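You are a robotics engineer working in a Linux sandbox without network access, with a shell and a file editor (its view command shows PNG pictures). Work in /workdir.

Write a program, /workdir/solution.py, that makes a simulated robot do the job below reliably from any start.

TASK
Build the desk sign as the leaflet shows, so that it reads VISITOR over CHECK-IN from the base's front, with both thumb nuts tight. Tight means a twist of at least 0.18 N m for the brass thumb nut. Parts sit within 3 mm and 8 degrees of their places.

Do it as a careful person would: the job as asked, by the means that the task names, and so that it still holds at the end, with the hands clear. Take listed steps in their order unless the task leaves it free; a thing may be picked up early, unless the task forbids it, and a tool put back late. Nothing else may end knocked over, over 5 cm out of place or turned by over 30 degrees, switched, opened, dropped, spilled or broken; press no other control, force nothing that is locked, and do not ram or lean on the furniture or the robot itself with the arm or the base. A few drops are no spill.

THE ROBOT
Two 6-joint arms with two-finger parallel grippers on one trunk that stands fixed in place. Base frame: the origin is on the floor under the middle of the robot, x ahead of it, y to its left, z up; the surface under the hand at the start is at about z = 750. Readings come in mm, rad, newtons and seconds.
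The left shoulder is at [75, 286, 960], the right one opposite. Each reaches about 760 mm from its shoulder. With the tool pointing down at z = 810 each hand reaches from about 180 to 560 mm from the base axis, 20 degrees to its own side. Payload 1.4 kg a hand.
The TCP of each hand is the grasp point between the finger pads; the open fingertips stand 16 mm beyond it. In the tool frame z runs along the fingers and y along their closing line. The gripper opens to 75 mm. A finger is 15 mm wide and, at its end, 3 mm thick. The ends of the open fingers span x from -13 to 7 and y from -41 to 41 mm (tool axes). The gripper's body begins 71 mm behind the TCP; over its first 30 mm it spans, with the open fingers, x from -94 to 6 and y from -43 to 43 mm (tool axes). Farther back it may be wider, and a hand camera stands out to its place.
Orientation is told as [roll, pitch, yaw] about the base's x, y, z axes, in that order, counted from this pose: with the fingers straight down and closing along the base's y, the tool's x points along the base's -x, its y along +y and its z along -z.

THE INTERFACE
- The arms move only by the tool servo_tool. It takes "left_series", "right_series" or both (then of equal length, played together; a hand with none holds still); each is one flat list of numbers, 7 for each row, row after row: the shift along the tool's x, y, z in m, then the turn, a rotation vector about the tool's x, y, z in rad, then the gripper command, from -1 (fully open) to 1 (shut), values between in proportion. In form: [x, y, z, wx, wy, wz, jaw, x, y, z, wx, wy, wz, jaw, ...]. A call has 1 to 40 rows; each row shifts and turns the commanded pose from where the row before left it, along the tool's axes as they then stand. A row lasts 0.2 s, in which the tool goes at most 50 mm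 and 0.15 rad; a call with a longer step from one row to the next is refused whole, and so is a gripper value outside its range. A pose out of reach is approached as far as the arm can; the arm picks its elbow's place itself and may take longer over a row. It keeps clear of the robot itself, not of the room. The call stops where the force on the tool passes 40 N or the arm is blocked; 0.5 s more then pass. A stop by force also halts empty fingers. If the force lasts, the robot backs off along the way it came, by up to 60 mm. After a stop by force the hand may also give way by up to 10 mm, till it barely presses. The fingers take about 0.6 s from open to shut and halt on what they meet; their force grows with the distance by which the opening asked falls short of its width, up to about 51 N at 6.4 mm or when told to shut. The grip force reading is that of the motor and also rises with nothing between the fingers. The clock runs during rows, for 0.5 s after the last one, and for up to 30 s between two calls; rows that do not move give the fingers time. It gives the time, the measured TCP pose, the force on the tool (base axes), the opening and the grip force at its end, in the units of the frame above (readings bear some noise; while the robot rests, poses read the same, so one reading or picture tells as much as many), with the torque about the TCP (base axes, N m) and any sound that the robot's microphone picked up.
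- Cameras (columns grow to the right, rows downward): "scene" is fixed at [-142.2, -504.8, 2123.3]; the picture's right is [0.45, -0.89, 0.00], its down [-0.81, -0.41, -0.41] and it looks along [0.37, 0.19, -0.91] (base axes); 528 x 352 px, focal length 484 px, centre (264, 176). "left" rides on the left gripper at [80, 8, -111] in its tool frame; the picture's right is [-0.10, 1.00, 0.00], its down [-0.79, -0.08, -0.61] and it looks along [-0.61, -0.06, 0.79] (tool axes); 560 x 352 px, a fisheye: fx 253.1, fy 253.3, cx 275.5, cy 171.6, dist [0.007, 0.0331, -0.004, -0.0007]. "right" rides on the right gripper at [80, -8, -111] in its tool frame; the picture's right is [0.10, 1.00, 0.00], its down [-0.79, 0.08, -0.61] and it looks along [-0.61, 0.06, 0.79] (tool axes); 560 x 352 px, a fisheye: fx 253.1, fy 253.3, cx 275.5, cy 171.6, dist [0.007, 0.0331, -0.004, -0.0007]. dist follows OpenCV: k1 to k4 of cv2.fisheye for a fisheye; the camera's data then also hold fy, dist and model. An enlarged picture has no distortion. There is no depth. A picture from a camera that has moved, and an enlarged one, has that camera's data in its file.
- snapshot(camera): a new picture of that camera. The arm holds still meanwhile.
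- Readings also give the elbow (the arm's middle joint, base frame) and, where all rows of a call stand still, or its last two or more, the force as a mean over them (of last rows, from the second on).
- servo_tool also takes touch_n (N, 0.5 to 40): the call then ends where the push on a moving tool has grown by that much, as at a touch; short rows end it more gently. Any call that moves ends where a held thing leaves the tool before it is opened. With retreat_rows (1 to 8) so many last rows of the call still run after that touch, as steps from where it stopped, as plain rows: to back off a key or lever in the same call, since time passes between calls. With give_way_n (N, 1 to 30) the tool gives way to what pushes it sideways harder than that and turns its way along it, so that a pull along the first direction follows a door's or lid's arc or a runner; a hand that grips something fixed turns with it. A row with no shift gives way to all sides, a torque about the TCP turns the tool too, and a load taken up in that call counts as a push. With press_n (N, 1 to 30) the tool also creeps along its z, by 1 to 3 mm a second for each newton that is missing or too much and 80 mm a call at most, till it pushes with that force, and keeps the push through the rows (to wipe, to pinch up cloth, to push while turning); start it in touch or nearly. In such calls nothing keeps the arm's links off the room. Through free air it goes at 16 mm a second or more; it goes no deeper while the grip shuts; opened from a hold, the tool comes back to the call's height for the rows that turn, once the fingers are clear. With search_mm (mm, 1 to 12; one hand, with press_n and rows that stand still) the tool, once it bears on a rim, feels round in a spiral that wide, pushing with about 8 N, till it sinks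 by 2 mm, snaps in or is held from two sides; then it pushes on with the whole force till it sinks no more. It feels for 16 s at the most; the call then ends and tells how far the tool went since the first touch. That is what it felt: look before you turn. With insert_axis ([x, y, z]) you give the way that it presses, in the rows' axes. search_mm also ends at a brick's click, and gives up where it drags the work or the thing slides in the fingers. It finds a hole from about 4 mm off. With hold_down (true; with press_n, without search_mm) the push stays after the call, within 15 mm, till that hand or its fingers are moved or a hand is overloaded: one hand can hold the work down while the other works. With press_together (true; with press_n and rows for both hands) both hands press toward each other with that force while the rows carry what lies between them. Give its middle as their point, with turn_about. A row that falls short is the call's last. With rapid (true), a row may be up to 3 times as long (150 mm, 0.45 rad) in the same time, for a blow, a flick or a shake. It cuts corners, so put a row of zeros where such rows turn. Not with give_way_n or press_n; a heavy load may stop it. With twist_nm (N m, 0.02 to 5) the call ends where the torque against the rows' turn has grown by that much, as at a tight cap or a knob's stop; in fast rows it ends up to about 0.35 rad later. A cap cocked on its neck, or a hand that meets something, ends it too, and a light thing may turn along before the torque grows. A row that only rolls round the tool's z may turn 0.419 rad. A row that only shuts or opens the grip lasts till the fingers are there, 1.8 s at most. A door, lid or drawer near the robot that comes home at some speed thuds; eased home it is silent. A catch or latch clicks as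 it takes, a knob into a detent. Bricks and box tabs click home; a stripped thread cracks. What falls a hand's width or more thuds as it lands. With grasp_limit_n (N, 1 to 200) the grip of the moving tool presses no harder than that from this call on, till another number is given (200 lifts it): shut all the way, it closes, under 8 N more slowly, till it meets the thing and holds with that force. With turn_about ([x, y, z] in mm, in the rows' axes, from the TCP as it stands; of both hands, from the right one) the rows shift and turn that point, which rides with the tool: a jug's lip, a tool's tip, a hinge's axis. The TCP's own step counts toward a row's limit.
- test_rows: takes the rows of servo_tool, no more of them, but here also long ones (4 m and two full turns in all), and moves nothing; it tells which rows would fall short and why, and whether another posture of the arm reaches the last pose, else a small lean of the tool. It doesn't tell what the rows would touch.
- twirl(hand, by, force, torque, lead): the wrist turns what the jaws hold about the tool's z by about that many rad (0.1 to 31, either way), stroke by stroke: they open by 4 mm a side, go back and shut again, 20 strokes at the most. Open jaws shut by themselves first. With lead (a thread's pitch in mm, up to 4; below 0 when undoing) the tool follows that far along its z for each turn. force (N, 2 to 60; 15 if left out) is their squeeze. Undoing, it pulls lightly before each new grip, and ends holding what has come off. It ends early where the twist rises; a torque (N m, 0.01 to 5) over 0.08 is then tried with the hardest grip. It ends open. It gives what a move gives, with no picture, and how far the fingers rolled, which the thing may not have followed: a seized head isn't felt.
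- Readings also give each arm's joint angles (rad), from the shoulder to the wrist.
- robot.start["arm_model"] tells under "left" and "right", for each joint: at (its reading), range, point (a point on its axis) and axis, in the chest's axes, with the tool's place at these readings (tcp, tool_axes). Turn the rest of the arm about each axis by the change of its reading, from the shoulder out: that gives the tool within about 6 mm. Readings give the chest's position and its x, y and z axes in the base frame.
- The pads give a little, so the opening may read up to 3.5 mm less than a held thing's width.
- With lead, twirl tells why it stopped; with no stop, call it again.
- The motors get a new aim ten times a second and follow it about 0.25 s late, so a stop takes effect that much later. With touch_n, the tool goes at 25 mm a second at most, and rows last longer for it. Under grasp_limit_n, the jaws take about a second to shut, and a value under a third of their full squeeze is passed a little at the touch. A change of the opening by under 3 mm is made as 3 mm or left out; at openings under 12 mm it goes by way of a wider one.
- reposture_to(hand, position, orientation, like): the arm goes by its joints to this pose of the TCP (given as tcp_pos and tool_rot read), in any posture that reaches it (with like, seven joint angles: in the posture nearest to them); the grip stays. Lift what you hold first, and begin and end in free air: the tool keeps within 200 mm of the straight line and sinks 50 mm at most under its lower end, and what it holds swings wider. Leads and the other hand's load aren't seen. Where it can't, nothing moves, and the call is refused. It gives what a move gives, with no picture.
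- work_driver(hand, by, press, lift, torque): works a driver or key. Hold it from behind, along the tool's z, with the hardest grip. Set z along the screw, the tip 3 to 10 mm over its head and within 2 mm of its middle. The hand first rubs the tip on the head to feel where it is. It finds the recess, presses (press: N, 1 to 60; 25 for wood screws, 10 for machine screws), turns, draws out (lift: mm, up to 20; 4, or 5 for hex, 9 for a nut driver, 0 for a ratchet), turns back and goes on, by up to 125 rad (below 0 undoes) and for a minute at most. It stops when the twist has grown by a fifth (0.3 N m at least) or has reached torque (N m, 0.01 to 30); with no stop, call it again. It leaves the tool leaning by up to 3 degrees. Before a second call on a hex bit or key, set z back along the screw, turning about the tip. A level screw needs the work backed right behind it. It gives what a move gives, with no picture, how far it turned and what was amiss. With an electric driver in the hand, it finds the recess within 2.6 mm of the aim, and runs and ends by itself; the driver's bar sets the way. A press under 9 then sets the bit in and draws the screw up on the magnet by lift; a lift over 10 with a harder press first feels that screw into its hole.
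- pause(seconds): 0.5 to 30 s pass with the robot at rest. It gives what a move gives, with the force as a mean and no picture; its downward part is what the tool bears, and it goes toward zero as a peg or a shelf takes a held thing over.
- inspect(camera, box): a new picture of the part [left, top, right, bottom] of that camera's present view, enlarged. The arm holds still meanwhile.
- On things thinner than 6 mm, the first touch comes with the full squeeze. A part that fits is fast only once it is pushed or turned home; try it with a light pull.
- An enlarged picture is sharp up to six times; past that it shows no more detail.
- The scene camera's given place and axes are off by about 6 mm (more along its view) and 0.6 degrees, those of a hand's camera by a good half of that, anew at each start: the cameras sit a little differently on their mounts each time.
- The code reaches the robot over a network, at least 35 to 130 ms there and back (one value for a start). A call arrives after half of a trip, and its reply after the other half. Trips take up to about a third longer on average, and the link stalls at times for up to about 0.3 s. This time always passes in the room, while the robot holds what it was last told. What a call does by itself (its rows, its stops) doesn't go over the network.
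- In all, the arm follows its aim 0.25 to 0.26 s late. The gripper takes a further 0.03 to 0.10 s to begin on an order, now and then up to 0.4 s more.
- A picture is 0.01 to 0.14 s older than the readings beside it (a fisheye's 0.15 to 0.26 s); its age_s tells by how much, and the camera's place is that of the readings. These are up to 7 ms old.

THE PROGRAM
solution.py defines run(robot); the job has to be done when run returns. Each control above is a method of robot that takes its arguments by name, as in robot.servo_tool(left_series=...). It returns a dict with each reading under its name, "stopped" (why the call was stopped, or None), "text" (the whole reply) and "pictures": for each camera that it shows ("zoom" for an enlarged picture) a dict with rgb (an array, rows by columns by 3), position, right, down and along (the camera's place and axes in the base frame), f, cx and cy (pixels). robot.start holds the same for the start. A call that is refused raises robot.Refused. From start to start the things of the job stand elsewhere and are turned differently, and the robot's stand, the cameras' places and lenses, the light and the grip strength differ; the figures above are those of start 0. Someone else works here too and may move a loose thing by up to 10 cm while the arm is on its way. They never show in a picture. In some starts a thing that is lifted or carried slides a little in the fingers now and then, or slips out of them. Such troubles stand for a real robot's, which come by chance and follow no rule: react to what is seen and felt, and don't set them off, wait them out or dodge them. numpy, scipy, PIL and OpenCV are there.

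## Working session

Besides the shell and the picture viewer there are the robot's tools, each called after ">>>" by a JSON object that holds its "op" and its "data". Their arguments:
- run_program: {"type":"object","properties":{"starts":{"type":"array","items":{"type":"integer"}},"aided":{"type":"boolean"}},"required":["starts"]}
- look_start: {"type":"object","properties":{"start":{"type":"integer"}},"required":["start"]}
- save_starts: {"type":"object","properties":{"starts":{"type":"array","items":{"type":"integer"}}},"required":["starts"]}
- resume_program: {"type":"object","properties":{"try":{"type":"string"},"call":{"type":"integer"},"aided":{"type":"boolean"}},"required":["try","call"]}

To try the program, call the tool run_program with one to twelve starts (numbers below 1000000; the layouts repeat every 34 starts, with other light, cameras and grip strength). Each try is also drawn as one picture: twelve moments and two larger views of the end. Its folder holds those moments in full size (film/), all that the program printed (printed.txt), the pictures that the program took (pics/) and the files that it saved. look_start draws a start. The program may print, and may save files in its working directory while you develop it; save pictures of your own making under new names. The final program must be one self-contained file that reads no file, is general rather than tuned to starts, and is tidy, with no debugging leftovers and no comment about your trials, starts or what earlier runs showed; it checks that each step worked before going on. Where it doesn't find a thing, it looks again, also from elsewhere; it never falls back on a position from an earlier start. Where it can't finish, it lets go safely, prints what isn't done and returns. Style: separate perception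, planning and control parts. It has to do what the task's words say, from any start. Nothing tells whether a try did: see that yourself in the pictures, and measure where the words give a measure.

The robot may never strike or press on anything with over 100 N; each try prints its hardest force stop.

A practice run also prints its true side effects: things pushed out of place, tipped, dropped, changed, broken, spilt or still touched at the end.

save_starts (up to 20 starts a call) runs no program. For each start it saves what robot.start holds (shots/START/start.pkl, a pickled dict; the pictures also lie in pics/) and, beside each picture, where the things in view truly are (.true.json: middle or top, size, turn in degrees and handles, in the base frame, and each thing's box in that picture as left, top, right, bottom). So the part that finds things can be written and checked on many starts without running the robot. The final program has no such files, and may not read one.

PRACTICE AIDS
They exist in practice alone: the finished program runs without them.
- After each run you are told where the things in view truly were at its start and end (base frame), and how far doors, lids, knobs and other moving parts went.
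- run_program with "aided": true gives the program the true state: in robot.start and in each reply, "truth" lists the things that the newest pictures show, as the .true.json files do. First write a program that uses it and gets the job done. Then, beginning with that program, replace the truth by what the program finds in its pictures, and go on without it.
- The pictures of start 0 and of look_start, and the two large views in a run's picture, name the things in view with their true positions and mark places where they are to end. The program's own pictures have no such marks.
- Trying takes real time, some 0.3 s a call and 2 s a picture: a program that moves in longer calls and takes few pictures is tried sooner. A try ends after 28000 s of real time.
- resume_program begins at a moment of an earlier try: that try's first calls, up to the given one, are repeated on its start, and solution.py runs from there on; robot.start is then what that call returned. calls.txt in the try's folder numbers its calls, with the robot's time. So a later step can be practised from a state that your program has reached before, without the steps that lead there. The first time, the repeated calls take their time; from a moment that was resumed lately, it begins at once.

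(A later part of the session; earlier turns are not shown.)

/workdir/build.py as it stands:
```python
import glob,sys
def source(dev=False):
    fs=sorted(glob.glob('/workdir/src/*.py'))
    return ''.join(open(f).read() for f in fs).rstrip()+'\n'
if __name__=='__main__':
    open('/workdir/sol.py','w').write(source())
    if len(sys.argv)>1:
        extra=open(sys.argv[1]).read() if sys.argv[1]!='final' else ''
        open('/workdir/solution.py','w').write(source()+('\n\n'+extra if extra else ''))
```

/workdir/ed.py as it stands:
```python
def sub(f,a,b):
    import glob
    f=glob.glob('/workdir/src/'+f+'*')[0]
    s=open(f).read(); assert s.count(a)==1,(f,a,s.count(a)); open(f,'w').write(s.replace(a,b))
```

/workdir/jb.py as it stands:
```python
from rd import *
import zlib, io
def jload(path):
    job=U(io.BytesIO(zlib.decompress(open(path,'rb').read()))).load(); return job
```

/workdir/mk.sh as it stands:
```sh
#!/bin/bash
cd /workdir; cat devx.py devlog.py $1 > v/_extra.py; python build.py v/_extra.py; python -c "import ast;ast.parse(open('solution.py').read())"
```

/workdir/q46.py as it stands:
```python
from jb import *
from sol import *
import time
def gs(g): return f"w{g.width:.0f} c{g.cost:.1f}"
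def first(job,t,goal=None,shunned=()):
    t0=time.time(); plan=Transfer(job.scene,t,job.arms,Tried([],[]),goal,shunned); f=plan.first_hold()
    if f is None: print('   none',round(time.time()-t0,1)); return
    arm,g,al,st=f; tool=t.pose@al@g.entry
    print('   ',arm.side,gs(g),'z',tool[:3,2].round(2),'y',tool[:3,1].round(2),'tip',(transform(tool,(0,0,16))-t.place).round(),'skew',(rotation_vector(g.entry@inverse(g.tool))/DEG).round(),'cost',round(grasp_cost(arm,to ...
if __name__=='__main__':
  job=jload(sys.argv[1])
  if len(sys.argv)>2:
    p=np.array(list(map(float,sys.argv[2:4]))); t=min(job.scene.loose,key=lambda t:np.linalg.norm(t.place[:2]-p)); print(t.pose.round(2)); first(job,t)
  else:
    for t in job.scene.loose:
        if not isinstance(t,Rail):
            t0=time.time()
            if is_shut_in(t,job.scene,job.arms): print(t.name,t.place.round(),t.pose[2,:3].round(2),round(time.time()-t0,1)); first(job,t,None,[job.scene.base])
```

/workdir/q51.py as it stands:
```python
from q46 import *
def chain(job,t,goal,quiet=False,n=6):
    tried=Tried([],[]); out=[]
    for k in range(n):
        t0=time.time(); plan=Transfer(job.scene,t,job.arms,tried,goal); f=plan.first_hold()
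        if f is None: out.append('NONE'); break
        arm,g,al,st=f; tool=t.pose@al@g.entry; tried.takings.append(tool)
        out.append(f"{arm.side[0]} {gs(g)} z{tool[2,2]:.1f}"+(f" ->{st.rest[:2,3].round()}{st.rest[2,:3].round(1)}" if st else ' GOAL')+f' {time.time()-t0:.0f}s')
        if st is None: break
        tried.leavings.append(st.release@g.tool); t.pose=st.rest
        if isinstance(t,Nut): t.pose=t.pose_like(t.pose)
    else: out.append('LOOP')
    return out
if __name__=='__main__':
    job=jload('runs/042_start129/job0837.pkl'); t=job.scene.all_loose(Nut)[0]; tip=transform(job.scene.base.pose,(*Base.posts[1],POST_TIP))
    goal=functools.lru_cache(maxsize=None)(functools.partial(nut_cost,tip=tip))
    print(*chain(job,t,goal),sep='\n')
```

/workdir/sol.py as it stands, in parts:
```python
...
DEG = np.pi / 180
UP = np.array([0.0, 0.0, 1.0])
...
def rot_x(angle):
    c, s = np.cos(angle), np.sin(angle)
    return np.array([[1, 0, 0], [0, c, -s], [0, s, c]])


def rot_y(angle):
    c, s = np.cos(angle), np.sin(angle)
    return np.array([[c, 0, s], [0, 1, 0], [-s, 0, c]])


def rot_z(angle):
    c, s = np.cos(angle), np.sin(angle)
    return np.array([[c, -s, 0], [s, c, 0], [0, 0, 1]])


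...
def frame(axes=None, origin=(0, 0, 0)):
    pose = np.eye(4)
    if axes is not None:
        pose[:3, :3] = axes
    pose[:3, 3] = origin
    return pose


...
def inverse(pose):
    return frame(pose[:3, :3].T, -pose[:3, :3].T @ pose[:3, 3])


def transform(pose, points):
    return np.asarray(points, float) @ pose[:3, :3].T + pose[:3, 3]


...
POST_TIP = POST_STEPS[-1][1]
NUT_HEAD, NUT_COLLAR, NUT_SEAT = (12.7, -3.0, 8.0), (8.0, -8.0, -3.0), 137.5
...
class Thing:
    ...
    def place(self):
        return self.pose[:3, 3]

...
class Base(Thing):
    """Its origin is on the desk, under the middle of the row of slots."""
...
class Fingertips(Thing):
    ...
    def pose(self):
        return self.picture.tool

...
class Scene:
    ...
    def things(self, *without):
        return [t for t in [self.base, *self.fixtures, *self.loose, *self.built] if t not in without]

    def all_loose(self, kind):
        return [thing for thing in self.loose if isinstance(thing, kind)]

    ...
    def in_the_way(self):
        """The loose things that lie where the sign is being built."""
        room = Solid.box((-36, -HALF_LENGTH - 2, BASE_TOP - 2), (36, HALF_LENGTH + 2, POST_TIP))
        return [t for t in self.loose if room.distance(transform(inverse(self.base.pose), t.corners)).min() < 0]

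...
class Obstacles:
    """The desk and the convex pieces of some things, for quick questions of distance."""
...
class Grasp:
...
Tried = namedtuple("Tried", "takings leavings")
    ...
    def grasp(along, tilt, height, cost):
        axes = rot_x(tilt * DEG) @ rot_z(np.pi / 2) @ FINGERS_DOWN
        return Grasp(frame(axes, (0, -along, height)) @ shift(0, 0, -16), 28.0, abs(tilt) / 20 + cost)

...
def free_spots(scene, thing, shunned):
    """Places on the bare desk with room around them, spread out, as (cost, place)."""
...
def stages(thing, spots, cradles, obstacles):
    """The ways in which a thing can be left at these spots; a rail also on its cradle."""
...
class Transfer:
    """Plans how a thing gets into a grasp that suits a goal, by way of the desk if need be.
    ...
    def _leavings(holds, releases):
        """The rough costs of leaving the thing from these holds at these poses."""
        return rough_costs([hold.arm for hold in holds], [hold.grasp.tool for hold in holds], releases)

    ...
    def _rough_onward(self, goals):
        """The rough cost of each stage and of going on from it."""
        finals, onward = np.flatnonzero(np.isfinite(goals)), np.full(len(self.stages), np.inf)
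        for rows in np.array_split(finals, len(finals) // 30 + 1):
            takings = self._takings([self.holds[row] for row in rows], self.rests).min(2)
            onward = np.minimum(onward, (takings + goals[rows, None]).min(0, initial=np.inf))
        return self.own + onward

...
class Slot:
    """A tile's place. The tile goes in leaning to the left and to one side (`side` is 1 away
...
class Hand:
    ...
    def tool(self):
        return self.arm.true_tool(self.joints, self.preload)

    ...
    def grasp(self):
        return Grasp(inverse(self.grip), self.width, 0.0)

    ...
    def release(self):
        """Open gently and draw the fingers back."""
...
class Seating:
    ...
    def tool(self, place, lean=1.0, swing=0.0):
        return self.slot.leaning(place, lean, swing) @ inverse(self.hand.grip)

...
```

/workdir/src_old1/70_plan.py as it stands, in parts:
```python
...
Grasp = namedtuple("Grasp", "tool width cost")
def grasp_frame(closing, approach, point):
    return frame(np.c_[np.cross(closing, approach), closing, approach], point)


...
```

```bash
cd /workdir && cat src/90_worker.py src/95_job.py
```

```text
# ======================================================================================
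# Control: both hands at the desk
# ======================================================================================

class Worker:
    """Looks around and moves things. One hand works at a time; the other is parked."""

    def __init__(self, robot):
        self.hands = {side: Hand(robot, side) for side in ("right", "left")}
        self.arms = [hand.arm for hand in self.hands.values()]
        self.active, self.scene, self.lookouts = self.hands["right"], None, {}
        self.doubtful, self.stuck_with, self.surveys, self.tried = [], None, 0, Tried([], [])

    def park(self, hand):
        self._go(hand, read_posture(hand.arm, PARKED[hand.side]))

    def _go(self, hand, posture):
        gaps = {hand.gap, (1 - hand.jaw) / 2 * MAX_GAP} if hand.held is None else {hand.gap}
        points, route = np.concatenate([gripper_points(gap) for gap in set(map(round, gaps))]), [posture]
        if hand.held is not None:
            points = np.r_[points, load_points(hand.held, hand.grip)]
        if self.scene is not None:
            route = plan_route(hand.arm, hand.joints, posture, points, Obstacles(self.scene.things(hand.held)))
        if route is None:
            raise Trouble(f"the {hand.side} arm finds no way")
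        hand.follow(route, 0.6 * FAST if isinstance(hand.held, Rail) else FAST)

    def travel(self, hand, posture):
        if hand is not self.active:
            self.park(self.active)
            self.active = hand
        self._go(hand, posture)

    def reach(self, hand, tool):
        self.travel(hand, hand.posture_for(tool))
        hand.trim(tool, 5.0, 2)

    def survey(self):
        """Pictures of the whole desk, by arm."""
        pictures = {hand.arm: [] for hand in self.hands.values()}
        for hand in (self.hands["left"], self.hands["right"]):
            hand.aim_gap(MAX_GAP)
            for posture in survey_postures(hand.arm, self.surveys):
                self.travel(hand, posture)
                pictures[hand.arm].append(hand.look())
        self.surveys += 1
        return pictures

    def get_bearings(self):
        """Find all things, and with their help the arms' errors."""
        surveys = self.survey()
        for hand in self.hands.values():
            hand.arm.assume(Arm.TYPICAL)
            hand.white = balance_white(surveys[hand.arm])
            for picture in surveys[hand.arm]:
                picture.white = hand.white
                picture.update()
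        self.scene = Scene(surveys)
        for hand in self.hands.values():
            hand.lens.update()
            self.lookouts[hand] = Lookouts(hand.arm, hand.lens, self.scene.base)

    def look_at(self, targets):
        """Go where most of the targets can be seen; gives the hand and the targets in view."""
        def choice(hand):
            score, posture, shown = self.lookouts[hand].choose(targets, self.scene, hand.joints)
            return score - 2 * (hand is not self.active), hand, posture, shown

        if not targets:
            return self.active, []
        _, hand, posture, shown = max(map(choice, self.hands.values()), key=lambda found: found[0])
        if shown:
            hand.aim_gap(MAX_GAP)
            self.travel(hand, posture)
        return hand, shown

    def look_around(self, thing, place, count, size=None):
        """Pictures of a place from several sides; with a size, enlarged ones of that much."""
        pictures = []
        for _ in range(count):
            hand, shown = self.look_at([spot_target(thing, place, 6.0, [p.eye for p in pictures])])
            if shown:
                pictures.append(hand.zoom(place + box_corners([-size] * 3, [size] * 3)) if size else hand.look())
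        return pictures

    def search(self, kind, place=None):
        """Look for lacking things of a kind around a place, and then everywhere."""
        if place is not None and kind is not Rail:
            self.scene.update(self.look_around(None, np.r_[place[:2], DESK + 30], 5))
        if self.scene.lacks(kind):
            self.scene.update(sum(self.survey().values(), []))

    def study(self, thing):
        """Find out from close pictures how a tile or nut lies."""
        pictures = self.look_around(thing, thing.place, 3, thing.radius + 6)
        fit, found = fit_at(type(thing), pictures, thing.place, self.scene.things(thing), wobble=UNSURE)
        if fit < 0.5:
            raise Trouble(f"{thing.name} can't be made out", thing)
        thing.pose = found.pose_like(thing.pose)
        thing.pose = grounded(thing)

    def read_letters(self, tiles):
        """Read the letters of these tiles, as far as their faces can be seen."""
        used = {tile: [] for tile in tiles}
        while True:
            hand, shown = self.look_at([face_target(tile, eyes) for tile, eyes in used.items()
                                        if tile.letter is None and len(eyes) < 4])
            if not shown:
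                return
            for tile, *_ in shown:
                picture = hand.zoom(tile.corners)
                used[tile].append(picture.eye)
                letter, upside_down = read_face(tile, picture, self.scene.things(tile))
                if letter == "" or (letter and upside_down):
                    tile.pose = tile.pose @ HALF_TURNS[letter == ""]
                tile.letter = letter or None

    def pick(self, hand, thing, grasp):
        """Take a thing up, after making sure that it is still there."""
        def hover():
            tool = thing.pose @ grasp.entry
            hand.aim_gap(grasp.gap)
            self.reach(hand, backed(tool, leeway(hand.arm, tool, backed, APPROACHES)))

        self.tried.takings.append(thing.pose @ grasp.entry)
        hover()
        self.doubtful.append(thing)
        if not self.scene.confirm(thing, [hand.zoom(thing.corners, 90) if isinstance(thing, Nut) else hand.look()]):
            if not self.scene.confirm(thing, self.look_around(thing, thing.place, 2, thing.radius + 6)):
                raise Trouble(f"{thing.name} is not where it was")
            hover()
        tool = thing.pose @ grasp.entry
        hand.line(backed(tool, 30))
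        hand.trim(backed(tool, 30), 3.0, 2)
        hand.line(tool)
        if hand.trim(tool, 1.2) > 6:
            raise Trouble(f"the fingers don't get around {thing.name}")
        hand.take(thing, grasp)
        if self.scene.on_posts(thing):
            return Mounting(hand, self.scene).lift_off()
        hand.lift()
        try:
            hand.find_held(self.scene.things(thing))
        except Trouble:
            if hand.holds:
                hand.line(tool, pace=6)
                hand.release()
            raise

    def set_down(self, hand, plan, stage=None):
        """Leave the held thing on the desk."""
        thing = hand.held
        for _ in range(3):
            stage = stage or plan.stage_for(hand.arm, hand.grasp)
            tool = stage.release @ hand.grasp.tool
            self.tried.leavings.append(tool)
            self.reach(hand, raised(tool, leeway(hand.arm, tool, raised, LIFTS) or LIFTS[0]))
            hand.measure([self.scene.stand])
            tool = stage.release @ hand.grasp.tool
            if np.isfinite(grasp_cost(hand.arm, raised(tool, 3), hand.grasp, plan.obstacles, 0.0)):
                break
            stage = None
        else:
            raise Trouble(f"{thing.name} can't be set down")
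        hand.line(raised(tool, 4), pace=10)
        hand.trim(raised(tool, 4), 1.5, 1)
        hand.push([(raised(tool, -2), NO_FORCE)], hand.grip[:3, 3], 3)
        thing.pose = stage.rest
        hand.release()
        self.trust(thing)

    def lay_down(self, hand):
        """Leave the held thing on the bare desk, however it then comes to lie."""
        thing, grasp = hand.held, hand.grasp
        points = np.r_[gripper_points(grasp.gap), load_points(thing, hand.grip)]
        obstacles = Obstacles(self.scene.things(thing))
        axes = grasp.tool[:3, :3] if isinstance(thing, Rail) else FINGERS_DOWN
        for (_, spot), yaw in itertools.product(free_spots(self.scene, thing, ()), np.arange(0, 360, 30) * DEG):
            tool = frame(rot_z(yaw) @ axes, spot)
            tool = raised(tool, DESK + 8 - transform(tool, points)[:, 2].min())
            if obstacles.clearance(transform(tool, points)) > 7 and grasp_cost(hand.arm, tool, grasp, obstacles) < np.inf:
                self.reach(hand, raised(tool, leeway(hand.arm, tool, raised, LIFTS)))
                hand.line(raised(tool, -7), pace=4)
                thing.pose = hand.tool @ hand.grip
                return hand.release()
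        raise Trouble(f"there is no place for {thing.name}")

    def trust(self, thing):
        """A thing that was handled is where it is thought to be."""
        self.doubtful = [other for other in self.doubtful if other is not thing]

    def handle(self, thing, goal=None, direct=True, shunned=()):
        """Take a thing up, and leave it at a stage unless the grasp suits the goal. Gives
        whether it could be taken at all."""
        if isinstance(thing, Nut) or (isinstance(thing, Tile) and not settled(thing.pose)[1]):
            self.study(thing)
        plan = Transfer(self.scene, thing, self.arms, self.tried, goal, shunned)
        found = plan.first_hold(direct)
        if found is None:
            return False
        arm, grasp, alias, stage = found
        hand, thing.pose = self.hands[arm.side], thing.pose @ alias
        self.pick(hand, thing, grasp)
        if stage is not None:
            self.set_down(hand, plan, stage)
        return True

    def advance(self, thing, goal=None, direct=True):
        """Handle a thing, or else a neighbour that hinders the hand."""
        if not (self.handle(thing, goal, direct)
                or any(self.handle(other, shunned=[thing]) for other in self.scene.neighbours(thing))):
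            raise Trouble(f"there is no way to take {thing.name}", thing)

    def fetch(self, thing, goal):
        """Get a thing into a grasp that suits a goal; gives the hand that holds it."""
        for other in self.scene.in_the_way():
            if other is not thing and not self.scene.on_posts(other):
                self.advance(other)
        for _ in range(6):
            self.advance(thing, goal)
            if self.active.held is thing:
                return self.active
        raise Trouble(f"{thing.name} doesn't get into a suitable grasp", thing)

    def free_hand(self):
        """After a trouble: put down what is still held, unless it is on the posts, where it can
        stay, and get the hand clear."""
        hand, thing = self.active, self.active.held
        if thing is not None:
            thing.pose = hand.tool @ hand.grip
        if not hand.holds or self.scene.on_posts(thing):
            hand.release()
            hand.anchor()
        elif self.stuck_with is thing:
            self.lay_down(hand)
        else:
            self.stuck_with = thing
            hand.relax()
            hand.lift()
            hand.anchor()
            self.set_down(hand, Transfer(self.scene, thing, [], self.tried))
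        self.stuck_with = None

    def recover(self):
        """Get the hand clear and find again what may have moved."""
        self.free_hand()
        while self.doubtful:
            thing = self.doubtful[-1]
            if thing is self.scene.base:
                self.scene.find_sign(sum(self.survey().values(), []))
            else:
                self.scene.forget(thing)
                self.search(type(thing), thing.place)
            self.trust(thing)


# ======================================================================================
# The job
# ======================================================================================

class Job(Worker):
    """The leaflet's steps. Each is checked; it is due until it has passed, and again if the
    part that it built in turns out not to be there."""

    MOST_TROUBLES, CLEARING = 10, "making room"

    def __init__(self, robot):
        super().__init__(robot)
        self.passed, self.troubles = {}, Counter()
        self.steps = [("finding the parts", self.get_bearings), (self.CLEARING, self.clear_site),
                      *self.row_steps(LOWER_ROW, "lower"), ("the slotted rail", self.put_rail, True),
                      *self.row_steps(UPPER_ROW, "upper"), ("the top rail", self.put_rail, False)]
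        for side, post in zip(("right", "left"), Base.posts):
            self.steps += [(f"starting the {side} nut", self.start_nut, post),
                           (f"tightening the {side} nut", self.tighten_nut, post)]

    def row_steps(self, row, name):
        return [(f"tile {letter} in slot {index + 1} of the {name} row", self.put_tile, row, index)
                for index, letter in enumerate(row)]

    def steps_due(self):
        return [step for step in self.steps
                if step[0] not in self.passed or self.passed[step[0]] not in [None, *self.scene.built]]

    def host_of(self, row):
        return next(thing for thing in [self.scene.base, *self.scene.built] if getattr(thing, "row", "") == row)

    def tiles_in(self, host):
        seats = np.array([Slot(host, index).seat[:3, 3] for index in range(len(host.row))])
        return [thing for thing in self.scene.built if np.linalg.norm(seats - thing.place, axis=1).min() < 5]

    def clear_site(self):
        """Move the tiles and nuts that the sign would shut in, unless that keeps failing."""
        for thing in self.scene.neighbours(self.scene.base) * (self.troubles[self.CLEARING] < 4):
            if not settled(thing.pose)[1]:
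                self.study(thing)
            if is_shut_in(thing, self.scene, self.arms):
                self.handle(thing, shunned=[self.scene.base])

    def tile_with(self, letter, goal):
        """A loose tile with this letter; tiles that can't be read where they lie are moved."""
        def effort(tile):
            return np.linalg.norm(tile.place - self.scene.base.place)

        for _ in range(8):
            if not any(tile.letter == letter for tile in self.scene.all_loose(Tile)):
                self.read_letters(self.scene.all_loose(Tile))
            found, unread = ([t for t in self.scene.all_loose(Tile) if t.letter == k] for k in (letter, None))
            if found:
                return min(found, key=effort)
            if unread:
                tile = min(unread, key=effort)
                self.study(tile)
                self.read_letters([tile])
                if tile.letter is None:
                    self.advance(tile, goal, direct=False)
            elif self.scene.lacks(Tile):
                self.search(Tile)
            else:
                for tile in self.scene.all_loose(Tile):
                    tile.letter = None
        raise Trouble(f"no tile {letter} is found")

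    def put_tile(self, row, index):
        host, hand = self.host_of(row), self.hands["right"]
        slots = [Slot(host, index, side) for side in (-1, 1)]
        for tile in self.tiles_in(host):
            if (tile.place - slots[0].seat[:3, 3]) @ host.pose[:3, 1] < 0:
                self.scene.loosen(tile)
        obstacles = Obstacles(self.scene.things(*self.scene.all_loose(Tile), *self.scene.in_the_way()))

        @functools.lru_cache(maxsize=None)
        def goal(arm, grasp):
            return min(slot.cost(arm, grasp, obstacles) for slot in slots) if arm is hand.arm else np.inf

        tile = self.tile_with(row[index], goal)
        self.fetch(tile, goal)
        seating = Seating(hand, host, index, self.scene)
        self.reach(hand, seating.tool(Seating.HIGH))
        seating.run()
        self.scene.build_in(tile, Slot(host, index).seat)
        hand.release()
        self.check_tiles([tile], host)
        self.trust(tile)
        return tile

    def check_tiles(self, tiles, host):
        """See from the front that these tiles show their letters and sit in their slots."""
        used, doubts = {tile: [] for tile in tiles}, Counter()
        while used:
            hand, shown = self.look_at([face_target(tile, eyes) for tile, eyes in used.items() if doubts[tile] < 5])
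            if not shown:
                tile = next(iter(used))
                raise Trouble(f"tile {tile.letter} doesn't sit in its slot", tile)
            for tile, *_ in shown:
                picture = hand.zoom(transform(tile.pose, box_corners((-20, -40, -34), (20, 40, 24))))
                used[tile].append(picture.eye)
                sits = self.scene.sits(tile, host, picture)
                doubts[tile] += 1 if sits is None else 2
                if sits:
                    del used[tile]

    def put_rail(self, slotted):
        """Check the row of tiles once more, and cover it."""
        hand, base = self.hands["right"], self.scene.base
        if not any(rail.slotted == slotted for rail in self.scene.all_loose(Rail)):
            self.search(Rail)
            raise Trouble("a rail is not found")
        host = self.host_of(LOWER_ROW if slotted else UPPER_ROW)
        self.check_tiles(self.tiles_in(host), host)
        rail = next(rail for rail in self.scene.all_loose(Rail) if rail.slotted == slotted)
        seat = base.pose @ shift(0, 0, rail.seat)
        obstacles = Obstacles(self.scene.things(rail, *self.scene.in_the_way()))

        def goal(arm, grasp):
            return rail_cost(arm, grasp, rail, base, obstacles) if arm is hand.arm else np.inf

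        if np.abs(rail.corners - transform(seat, rail.solids[0].corners)).max() > 2.5:
            self.fetch(rail, goal)
            mounting = Mounting(hand, self.scene)
            self.reach(hand, mounting.beside(15))
            mounting.run()
            hand.release()
        self.scene.build_in(rail, seat)
        if not all(self.is_down(rail, np.array([*post, rail.height]), post) for post in Base.posts):
            raise Trouble("the rail doesn't sit on its seat", rail)
        self.trust(rail)
        return rail

    def is_down(self, thing, point, post):
        """Whether a point of a part on a post is seen at its place, in one of a few views."""
        base, eyes = self.scene.base, []
        points = transform(base.pose, box_corners((-20, -20, 10), (20, 20, 150)) + (*post, 0))
        ahead = transform(thing.pose, point) - 22 * base.pose[:3, 0]
        for _ in range(3):
            hand, _ = self.look_at([Target(thing, ahead[None], -base.pose[:3, 0], (0.35, 1.0), eyes, 12 * DEG)])
            picture = hand.zoom(points)
            eyes.append(picture.eye)
            if abs(self.scene.rise(thing, point, base, picture)) < 2.5:
                return True
        return False

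    def start_nut(self, post):
        tip = transform(self.scene.base.pose, (*post, POST_TIP))
        if not self.scene.all_loose(Nut):
            self.search(Nut)
            raise Trouble("a thumb nut is not found")
        nut = min(self.scene.all_loose(Nut), key=lambda nut: np.linalg.norm(nut.place - tip))
        if not self.scene.on_posts(nut):
            hand = self.fetch(nut, functools.lru_cache(maxsize=None)(functools.partial(nut_cost, tip=tip)))
            threading = Threading(hand, post, self.scene)
            self.reach(hand, threading.tool(NUT_HOVER, threading.yaws[0]))
            threading.run()
            hand.release()
        self.scene.build_in(nut, self.scene.base.pose @ shift(*post, POST_TIP))
        self.trust(nut)
        return nut

    def tighten_nut(self, post):
        seat = self.scene.base.pose @ shift(*post, NUT_SEAT)
        nut = min(self.scene.built, key=lambda thing: np.linalg.norm(thing.place - seat[:3, 3]))
        screwing = max((Screwing(hand, post, self.scene, nut) for hand in self.hands.values()),
                       key=lambda screwing: len(screwing.yaws) + 3 * (screwing.hand is self.active))
        screwing.hand.aim_gap(screwing.OPEN)
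        self.reach(screwing.hand, screwing.above())
        screwing.run()
        screwing.hand.release()
        nut.pose = seat
        if not self.is_down(nut, np.zeros(3), post):
            raise Trouble("the nut doesn't sit on the rail")

    def work(self):
        """Do the steps that are due; gives the trouble at which it gives up, if any."""
        shaken = False
        while self.steps_due():
            name, action, *arguments = self.steps_due()[0]
            try:
                if shaken and self.scene is not None:
                    self.recover()
                else:
                    self.passed[name] = action(*arguments)
                    self.tried = Tried([], [])
                shaken = False
            except Exception as trouble:
                self.troubles[name] += 1
                if self.troubles[name] >= self.MOST_TROUBLES:
                    return trouble
                bumped = isinstance(trouble, Bump) and self.scene and self.scene.base
                self.doubtful += filter(None, [getattr(trouble, "thing", None), bumped])
                shaken = True
        return None

    def leave(self):
        """Let go of what is held and take both hands out of the way."""
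        for hand in (self.active, *self.hands.values()):
            try:
                if hand.held is not None:
                    self.free_hand()
                self.park(hand)
            except Exception as trouble:
                print(f"The {hand.side} hand stays where it is: {trouble}.")


def run(robot):
    job = Job(robot)
    trouble = job.work()
    job.leave()
    if trouble is None:
        print("The sign reads VISITOR over CHECK-IN, and both thumb nuts are tight.")
    else:
        print(f"Not done ({trouble}):", "; ".join(step[0] for step in job.steps_due()))
```

```bash
cd /workdir && cat > q52.py <<'E'
from q46 import *
from collections import Counter
job=jload('runs/042_start129/job0837.pkl'); t=job.scene.all_loose(Nut)[0]; tip=transform(job.scene.base.pose,(*Base.posts[1],POST_TIP))
goal=functools.lru_cache(maxsize=None)(functools.partial(nut_cost,tip=tip))
print(t.pose.round(2))
def kind(s): return (int(round(np.degrees(np.arccos(np.clip(s.release[2,2],-1,1))))),int(round(np.degrees(np.arccos(np.clip(s.rest[2,2],-1,1))))))
def ang(h): return int(round(np.degrees(np.arccos(np.clip(-h.grasp.tool[2,2],-1,1)))))
plan=Transfer(job.scene,t,job.arms,Tried([],[]),goal)
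print(len(plan.stages),len(plan.holds))
goals,nearer=plan.goals,False
for lev in range(4):
    print('level',lev,'holds',sorted(Counter((ang(h),round(h.grasp.width)) for h,g in zip(plan.holds,goals) if np.isfinite(g)).items()))
    onward=plan._rough_onward(goals)
    print('  stages',sorted(Counter(kind(s) for s,o in zip(plan.stages,onward) if np.isfinite(o)).items()))
    onward,nearer=np.where(nearer,np.inf,onward),nearer|np.isfinite(onward)
    useful=np.argsort(onward)[np.unique((np.linspace(0,1,250)**3*np.isfinite(onward).sum()).astype(int))[:-1]]
    print('  useful',sorted(Counter(kind(plan.stages[u]) for u in useful).items()))
    goals=(plan._leavings(plan.holds,plan.releases[useful])+onward[useful]).min(1,initial=np.inf)
E
python q52.py
```

```text
[[ -0.03   1.     0.01 299.35]
 [  0.95   0.03  -0.3  -66.87]
 [ -0.3    0.    -0.95 761.32]
 [  0.     0.     0.     1.  ]]
2400 228
level 0 holds [((0, 25), 3), ((10, 25), 9), ((20, 25), 6), ((30, 25), 6)]
  stages [((0, 0), 240), ((15, 0), 480), ((55, 47), 410)]
  useful [((0, 0), 102), ((15, 0), 67), ((55, 47), 35)]
level 1 holds [((0, 25), 6), ((10, 25), 12), ((20, 25), 12), ((30, 25), 12), ((40, 25), 12), ((50, 25), 12), ((60, 25), 12), ((70, 25), 12), ((80, 25), 12), ((90, 16), 4), ((90, 25), 12), ((100, 25), 6)]
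  stages [((0, 0), 240), ((15, 0), 480), ((55, 47), 480), ((90, 90), 480), ((104, 90), 480)]
  useful [((55, 47), 54), ((90, 90), 94), ((104, 90), 53)]
level 2 holds [((10, 25), 3), ((20, 25), 3), ((30, 25), 6), ((40, 25), 9), ((50, 25), 12), ((60, 25), 12), ((70, 25), 12), ((80, 25), 12), ((90, 16), 12), ((90, 25), 12), ((100, 25), 12), ((110, 25), 12), ((120, 25), 12), ((130, 25), 12), ((140, 25), 12), ((150, 25), 6)]
  stages [((0, 0), 240), ((15, 0), 480), ((55, 47), 480), ((90, 90), 480), ((104, 90), 480)]
  useful []
level 3 holds []
  stages []
  useful []
```

```bash
cd /workdir && cat > /tmp/p.py <<'E'
from ed import sub
sub('75','''    grasps = []
    for beyond, cost in ((6.5, 0.0), (3.5, 1.0), (1.0, 2.5)):
        for angle in np.arange(0, 360, 10) * DEG:
            approach = np.array([np.sin(angle), 0, np.cos(angle)])
            tool = grasp_frame(np.array([0, 1, 0]), approach, 2.5 * UP + beyond * approach)
            grasps.append(Grasp(tool, 2 * NUT_HEAD[0], cost))
        for flip in (1, -1):
''','''    def across(angle, beyond, cost):
        approach = np.array([np.sin(angle * DEG), 0, np.cos(angle * DEG)])
        return Grasp(grasp_frame(np.array([0, 1, 0]), approach, 2.5 * UP + beyond * approach), 2 * NUT_HEAD[0], cost)

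    grasps = [across(angle, -1.0, 6.0) for angle in (-30, 30)]
    for beyond, cost in ((6.5, 0.0), (3.5, 1.0), (1.0, 2.5)):
        grasps += [across(angle, beyond, cost) for angle in range(0, 360, 10)]
        for flip in (1, -1):
''')
sub('75','''            useful = np.argsort(onward)[np.unique((np.linspace(0, 1, 250)**3 * np.isfinite(onward).sum()).astype(int))[:-1]]
''','''            ranks = np.unique((np.linspace(0, 1, 250)**3 * np.isfinite(onward).sum()).astype(int))
            useful = np.argsort(onward)[ranks[:-1]]
''')
E
PYTHONPATH=. python /tmp/p.py; python build.py; grep -n "TIGHT =\|TIGHT," src/70_plan.py | head -3; python q52.py; timeout 500 python q51.py
```

```text
8:TIGHT, ROOMY, GUARD = 2.0, 16.0, 8.0
[[ -0.03   1.     0.01 299.35]
 [  0.95   0.03  -0.3  -66.87]
 [ -0.3    0.    -0.95 761.32]
 [  0.     0.     0.     1.  ]]
2400 232
level 0 holds [((0, 25), 3), ((10, 25), 9), ((20, 25), 6), ((30, 25), 6)]
  stages [((0, 0), 240), ((15, 0), 480), ((55, 47), 410)]
  useful [((0, 0), 102), ((15, 0), 67), ((55, 47), 35)]
level 1 holds [((0, 25), 6), ((10, 25), 12), ((20, 25), 12), ((30, 25), 12), ((40, 25), 12), ((50, 25), 12), ((60, 25), 12), ((70, 25), 12), ((80, 25), 12), ((90, 16), 4), ((90, 25), 12), ((100, 25), 6)]
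  stages [((0, 0), 240), ((15, 0), 480), ((55, 47), 480), ((90, 90), 480), ((104, 90), 480)]
  useful [((55, 47), 54), ((90, 90), 94), ((104, 90), 53)]
level 2 holds [((10, 25), 3), ((20, 25), 3), ((30, 25), 6), ((40, 25), 9), ((50, 25), 12), ((60, 25), 12), ((70, 25), 12), ((80, 25), 12), ((90, 16), 12), ((90, 25), 12), ((100, 25), 12), ((110, 25), 12), ((120, 25), 12), ((130, 25), 12), ((140, 25), 12), ((150, 25), 8)]
  stages [((0, 0), 240), ((15, 0), 480), ((55, 47), 480), ((90, 90), 480), ((104, 90), 480), ((180, 180), 240)]
  useful [((180, 180), 151)]
level 3 holds [((150, 25), 4), ((160, 25), 2), ((170, 25), 4), ((180, 25), 4)]
  stages [((180, 180), 240)]
  useful []
r w25 c2.5 z-1.0 ->[412. -92.][-0.  0. -1.] 8s
l w25 c6.0 z-0.9 ->[472. -92.][-1.  0.  0.] 4s
r w25 c1.0 z-0.8 ->[472. -92.][0. 0. 1.] 3s
r w25 c0.0 z-1.0 GOAL 1s
```

```bash
cd /workdir && cat > q53.py <<'E'
from q51 import *
job=jload('runs/042_start129/job0837.pkl'); t=job.scene.all_loose(Nut)[0]; tip=transform(job.scene.base.pose,(*Base.posts[1],POST_TIP))
goal=functools.lru_cache(maxsize=None)(functools.partial(nut_cost,tip=tip))
print(job.scene.base.place)
spots=free_spots(job.scene,t,())
rng=np.random.default_rng(1)
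for k,ax in enumerate([np.eye(3),rot_y(np.pi),rot_y(np.pi/2),rot_y(47*DEG),rot_y(np.pi),rot_y(np.pi/2)]):
    sp=spots[rng.integers(len(spots))][1]
    corners=transform(inverse(t.pose),t.corners); axes=rot_z(rng.uniform(0,6.3))@ax
    t.pose=frame(axes,sp-(corners@axes[2]).min()*UP)
    print(sp.round(),t.pose[2,:3].round(1),chain(job,t,goal))
E
python q53.py; ls runs/042_start131 | grep job | head -30
```

```text
[ 309.41 -251.    750.  ]
[496.  28. 750.] [0. 0. 1.] ['r w25 c1.0 z-0.9 GOAL 1s']
[484. 136. 750.] [-0.  0. -1.] ['l w25 c6.0 z-0.9 ->[472. -92.][-1.  0.  0.] 4s', 'r w25 c1.0 z-0.8 ->[472. -92.][0. 0. 1.] 3s', 'r w25 c0.0 z-1.0 GOAL 1s']
[ 220. -260.  750.] [-1.  0.  0.] ['r w25 c2.0 z-1.0 ->[ 184. -560.][0.7 0.  0.7] 9s', 'r w25 c0.0 z-0.7 GOAL 0s']
[ 220. -380.  750.] [-0.7  0.   0.7] ['r w25 c7.0 z-0.9 ->[ 184. -560.][0. 0. 1.] 9s', 'r w25 c0.0 z-1.0 GOAL 0s']
[472. -92. 750.] [-0.  0. -1.] ['r w25 c6.0 z-0.9 ->[484. 136.][-1.  0.  0.] 4s', 'l w25 c1.0 z-0.8 ->[412. -92.][0. 0. 1.] 3s', 'r w25 c0.0 z-1.0 GOAL 1s']
[ 220. -260.  750.] [-1.  0.  0.] ['r w16 c3.0 z-1.0 ->[ 184. -560.][-1.  0.  0.] 7s', 'r w25 c1.0 z-0.8 ->[ 184. -560.][0. 0. 1.] 1s', 'r w25 c0.0 z-1.0 GOAL 0s']
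job0046.pkl
job0065.pkl
job0132.pkl
job0169.pkl
job0217.pkl
job0261.pkl
job0303.pkl
job0349.pkl
job0374.pkl
job0412.pkl
job0465.pkl
job0487.pkl
job0527.pkl
job0549.pkl
job0585.pkl
job0630.pkl
job0674.pkl
job0717.pkl
job0732.pkl
job0782.pkl
job0821.pkl
job0847.pkl
job0956.pkl
job0986.pkl
```

```bash
cd /workdir && cat > q54.py <<'E'
from q51 import *
job=jload(sys.argv[1]); hand=job.hands['right']; host=job.scene.base
slots=[Slot(host,int(sys.argv[2]),s) for s in (-1,1)]
obstacles=Obstacles(job.scene.things(*job.scene.all_loose(Tile),*job.scene.in_the_way()))
@functools.lru_cache(maxsize=None)
def goal(arm,grasp): return min(s.cost(arm,grasp,obstacles) for s in slots) if arm is hand.arm else np.inf
tiles=job.scene.all_loose(Tile)
for t in tiles[:3]+[t for t in tiles if abs(t.pose[2,2])<0.9]:
    p=t.pose.copy(); print(t.letter,t.place.round(),t.pose[2,:3].round(1),chain(job,t,goal)); t.pose=p
t=tiles[0]; p=t.pose.copy(); spots=free_spots(job.scene,t,()); rng=np.random.default_rng(1)
for ax in [rot_x(np.pi),rot_y(np.pi/2),rot_y(-np.pi/2),rot_x(np.pi/2)]:
    sp=spots[rng.integers(len(spots))][1]
    corners=transform(inverse(t.pose),t.corners); axes=rot_z(rng.uniform(0,6.3))@ax
    t.pose=frame(axes,sp-(corners@axes[2]).min()*UP)
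    print(t.letter,sp.round(),t.pose[2,:3].round(1),chain(job,t,goal))
E
ls runs/042_start111 | grep job | head -3; python q54.py runs/042_start111/$(ls runs/042_start111 | grep job | sed -n 2p) 3
```

```text
job0046.pkl
job0065.pkl
job0108.pkl
None [ 479. -597.  774.] [0. 0. 1.] ['r w12 c0.0 z-0.9 GOAL 1s']
None [ 171. -494.  774.] [-0.  0.  1.] ['r w12 c0.0 z-1.0 ->[ 196. -536.][0. 0. 1.] 1s', 'r w12 c0.0 z-1.0 GOAL 0s']
None [ 496. -524.  774.] [0. 0. 1.] ['r w12 c0.0 z-1.0 GOAL 0s']
None [ 484. -404.  750.] [ 0.  0. -1.] ['r w12 c0.0 z-1.0 ->[ 484. -464.][ 0.  0. -1.] 2s', 'r w12 c3.1 z-0.5 ->[ 220. -332.][0. 1. 0.] 2s', 'r w12 c1.0 z-0.8 ->[ 484. -464.][0. 0. 1.] 1s', 'r w12 c0.0 z-1.0 GOAL 0s']
None [ 544. -464.  750.] [-1.  0.  0.] ['r w30 c4.0 z-0.9 ->[ 484. -464.][-1.  0.  0.] 1s', 'r w30 c5.1 z-0.8 ->[ 220. -272.][0. 0. 1.] 1s', 'r w12 c0.0 z-1.0 GOAL 0s']
None [208.  28. 750.] [1. 0. 0.] ['l w48 c4.5 z-1.0 ->[328. 232.][1. 0. 0.] 1s', 'r w30 c4.5 z-0.8 ->[ 220. -332.][0. 0. 1.] 1s', 'r w12 c0.0 z-1.0 GOAL 0s']
None [ 208. -392.  750.] [0. 1. 0.] ['r w12 c1.0 z-0.9 ->[ 472. -584.][0. 0. 1.] 1s', 'r w12 c0.2 z-1.0 GOAL 0s']
```

```bash
cd /workdir && ./mk.sh e8.py && cp -r src src_old10
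```

```text
(no output)
```

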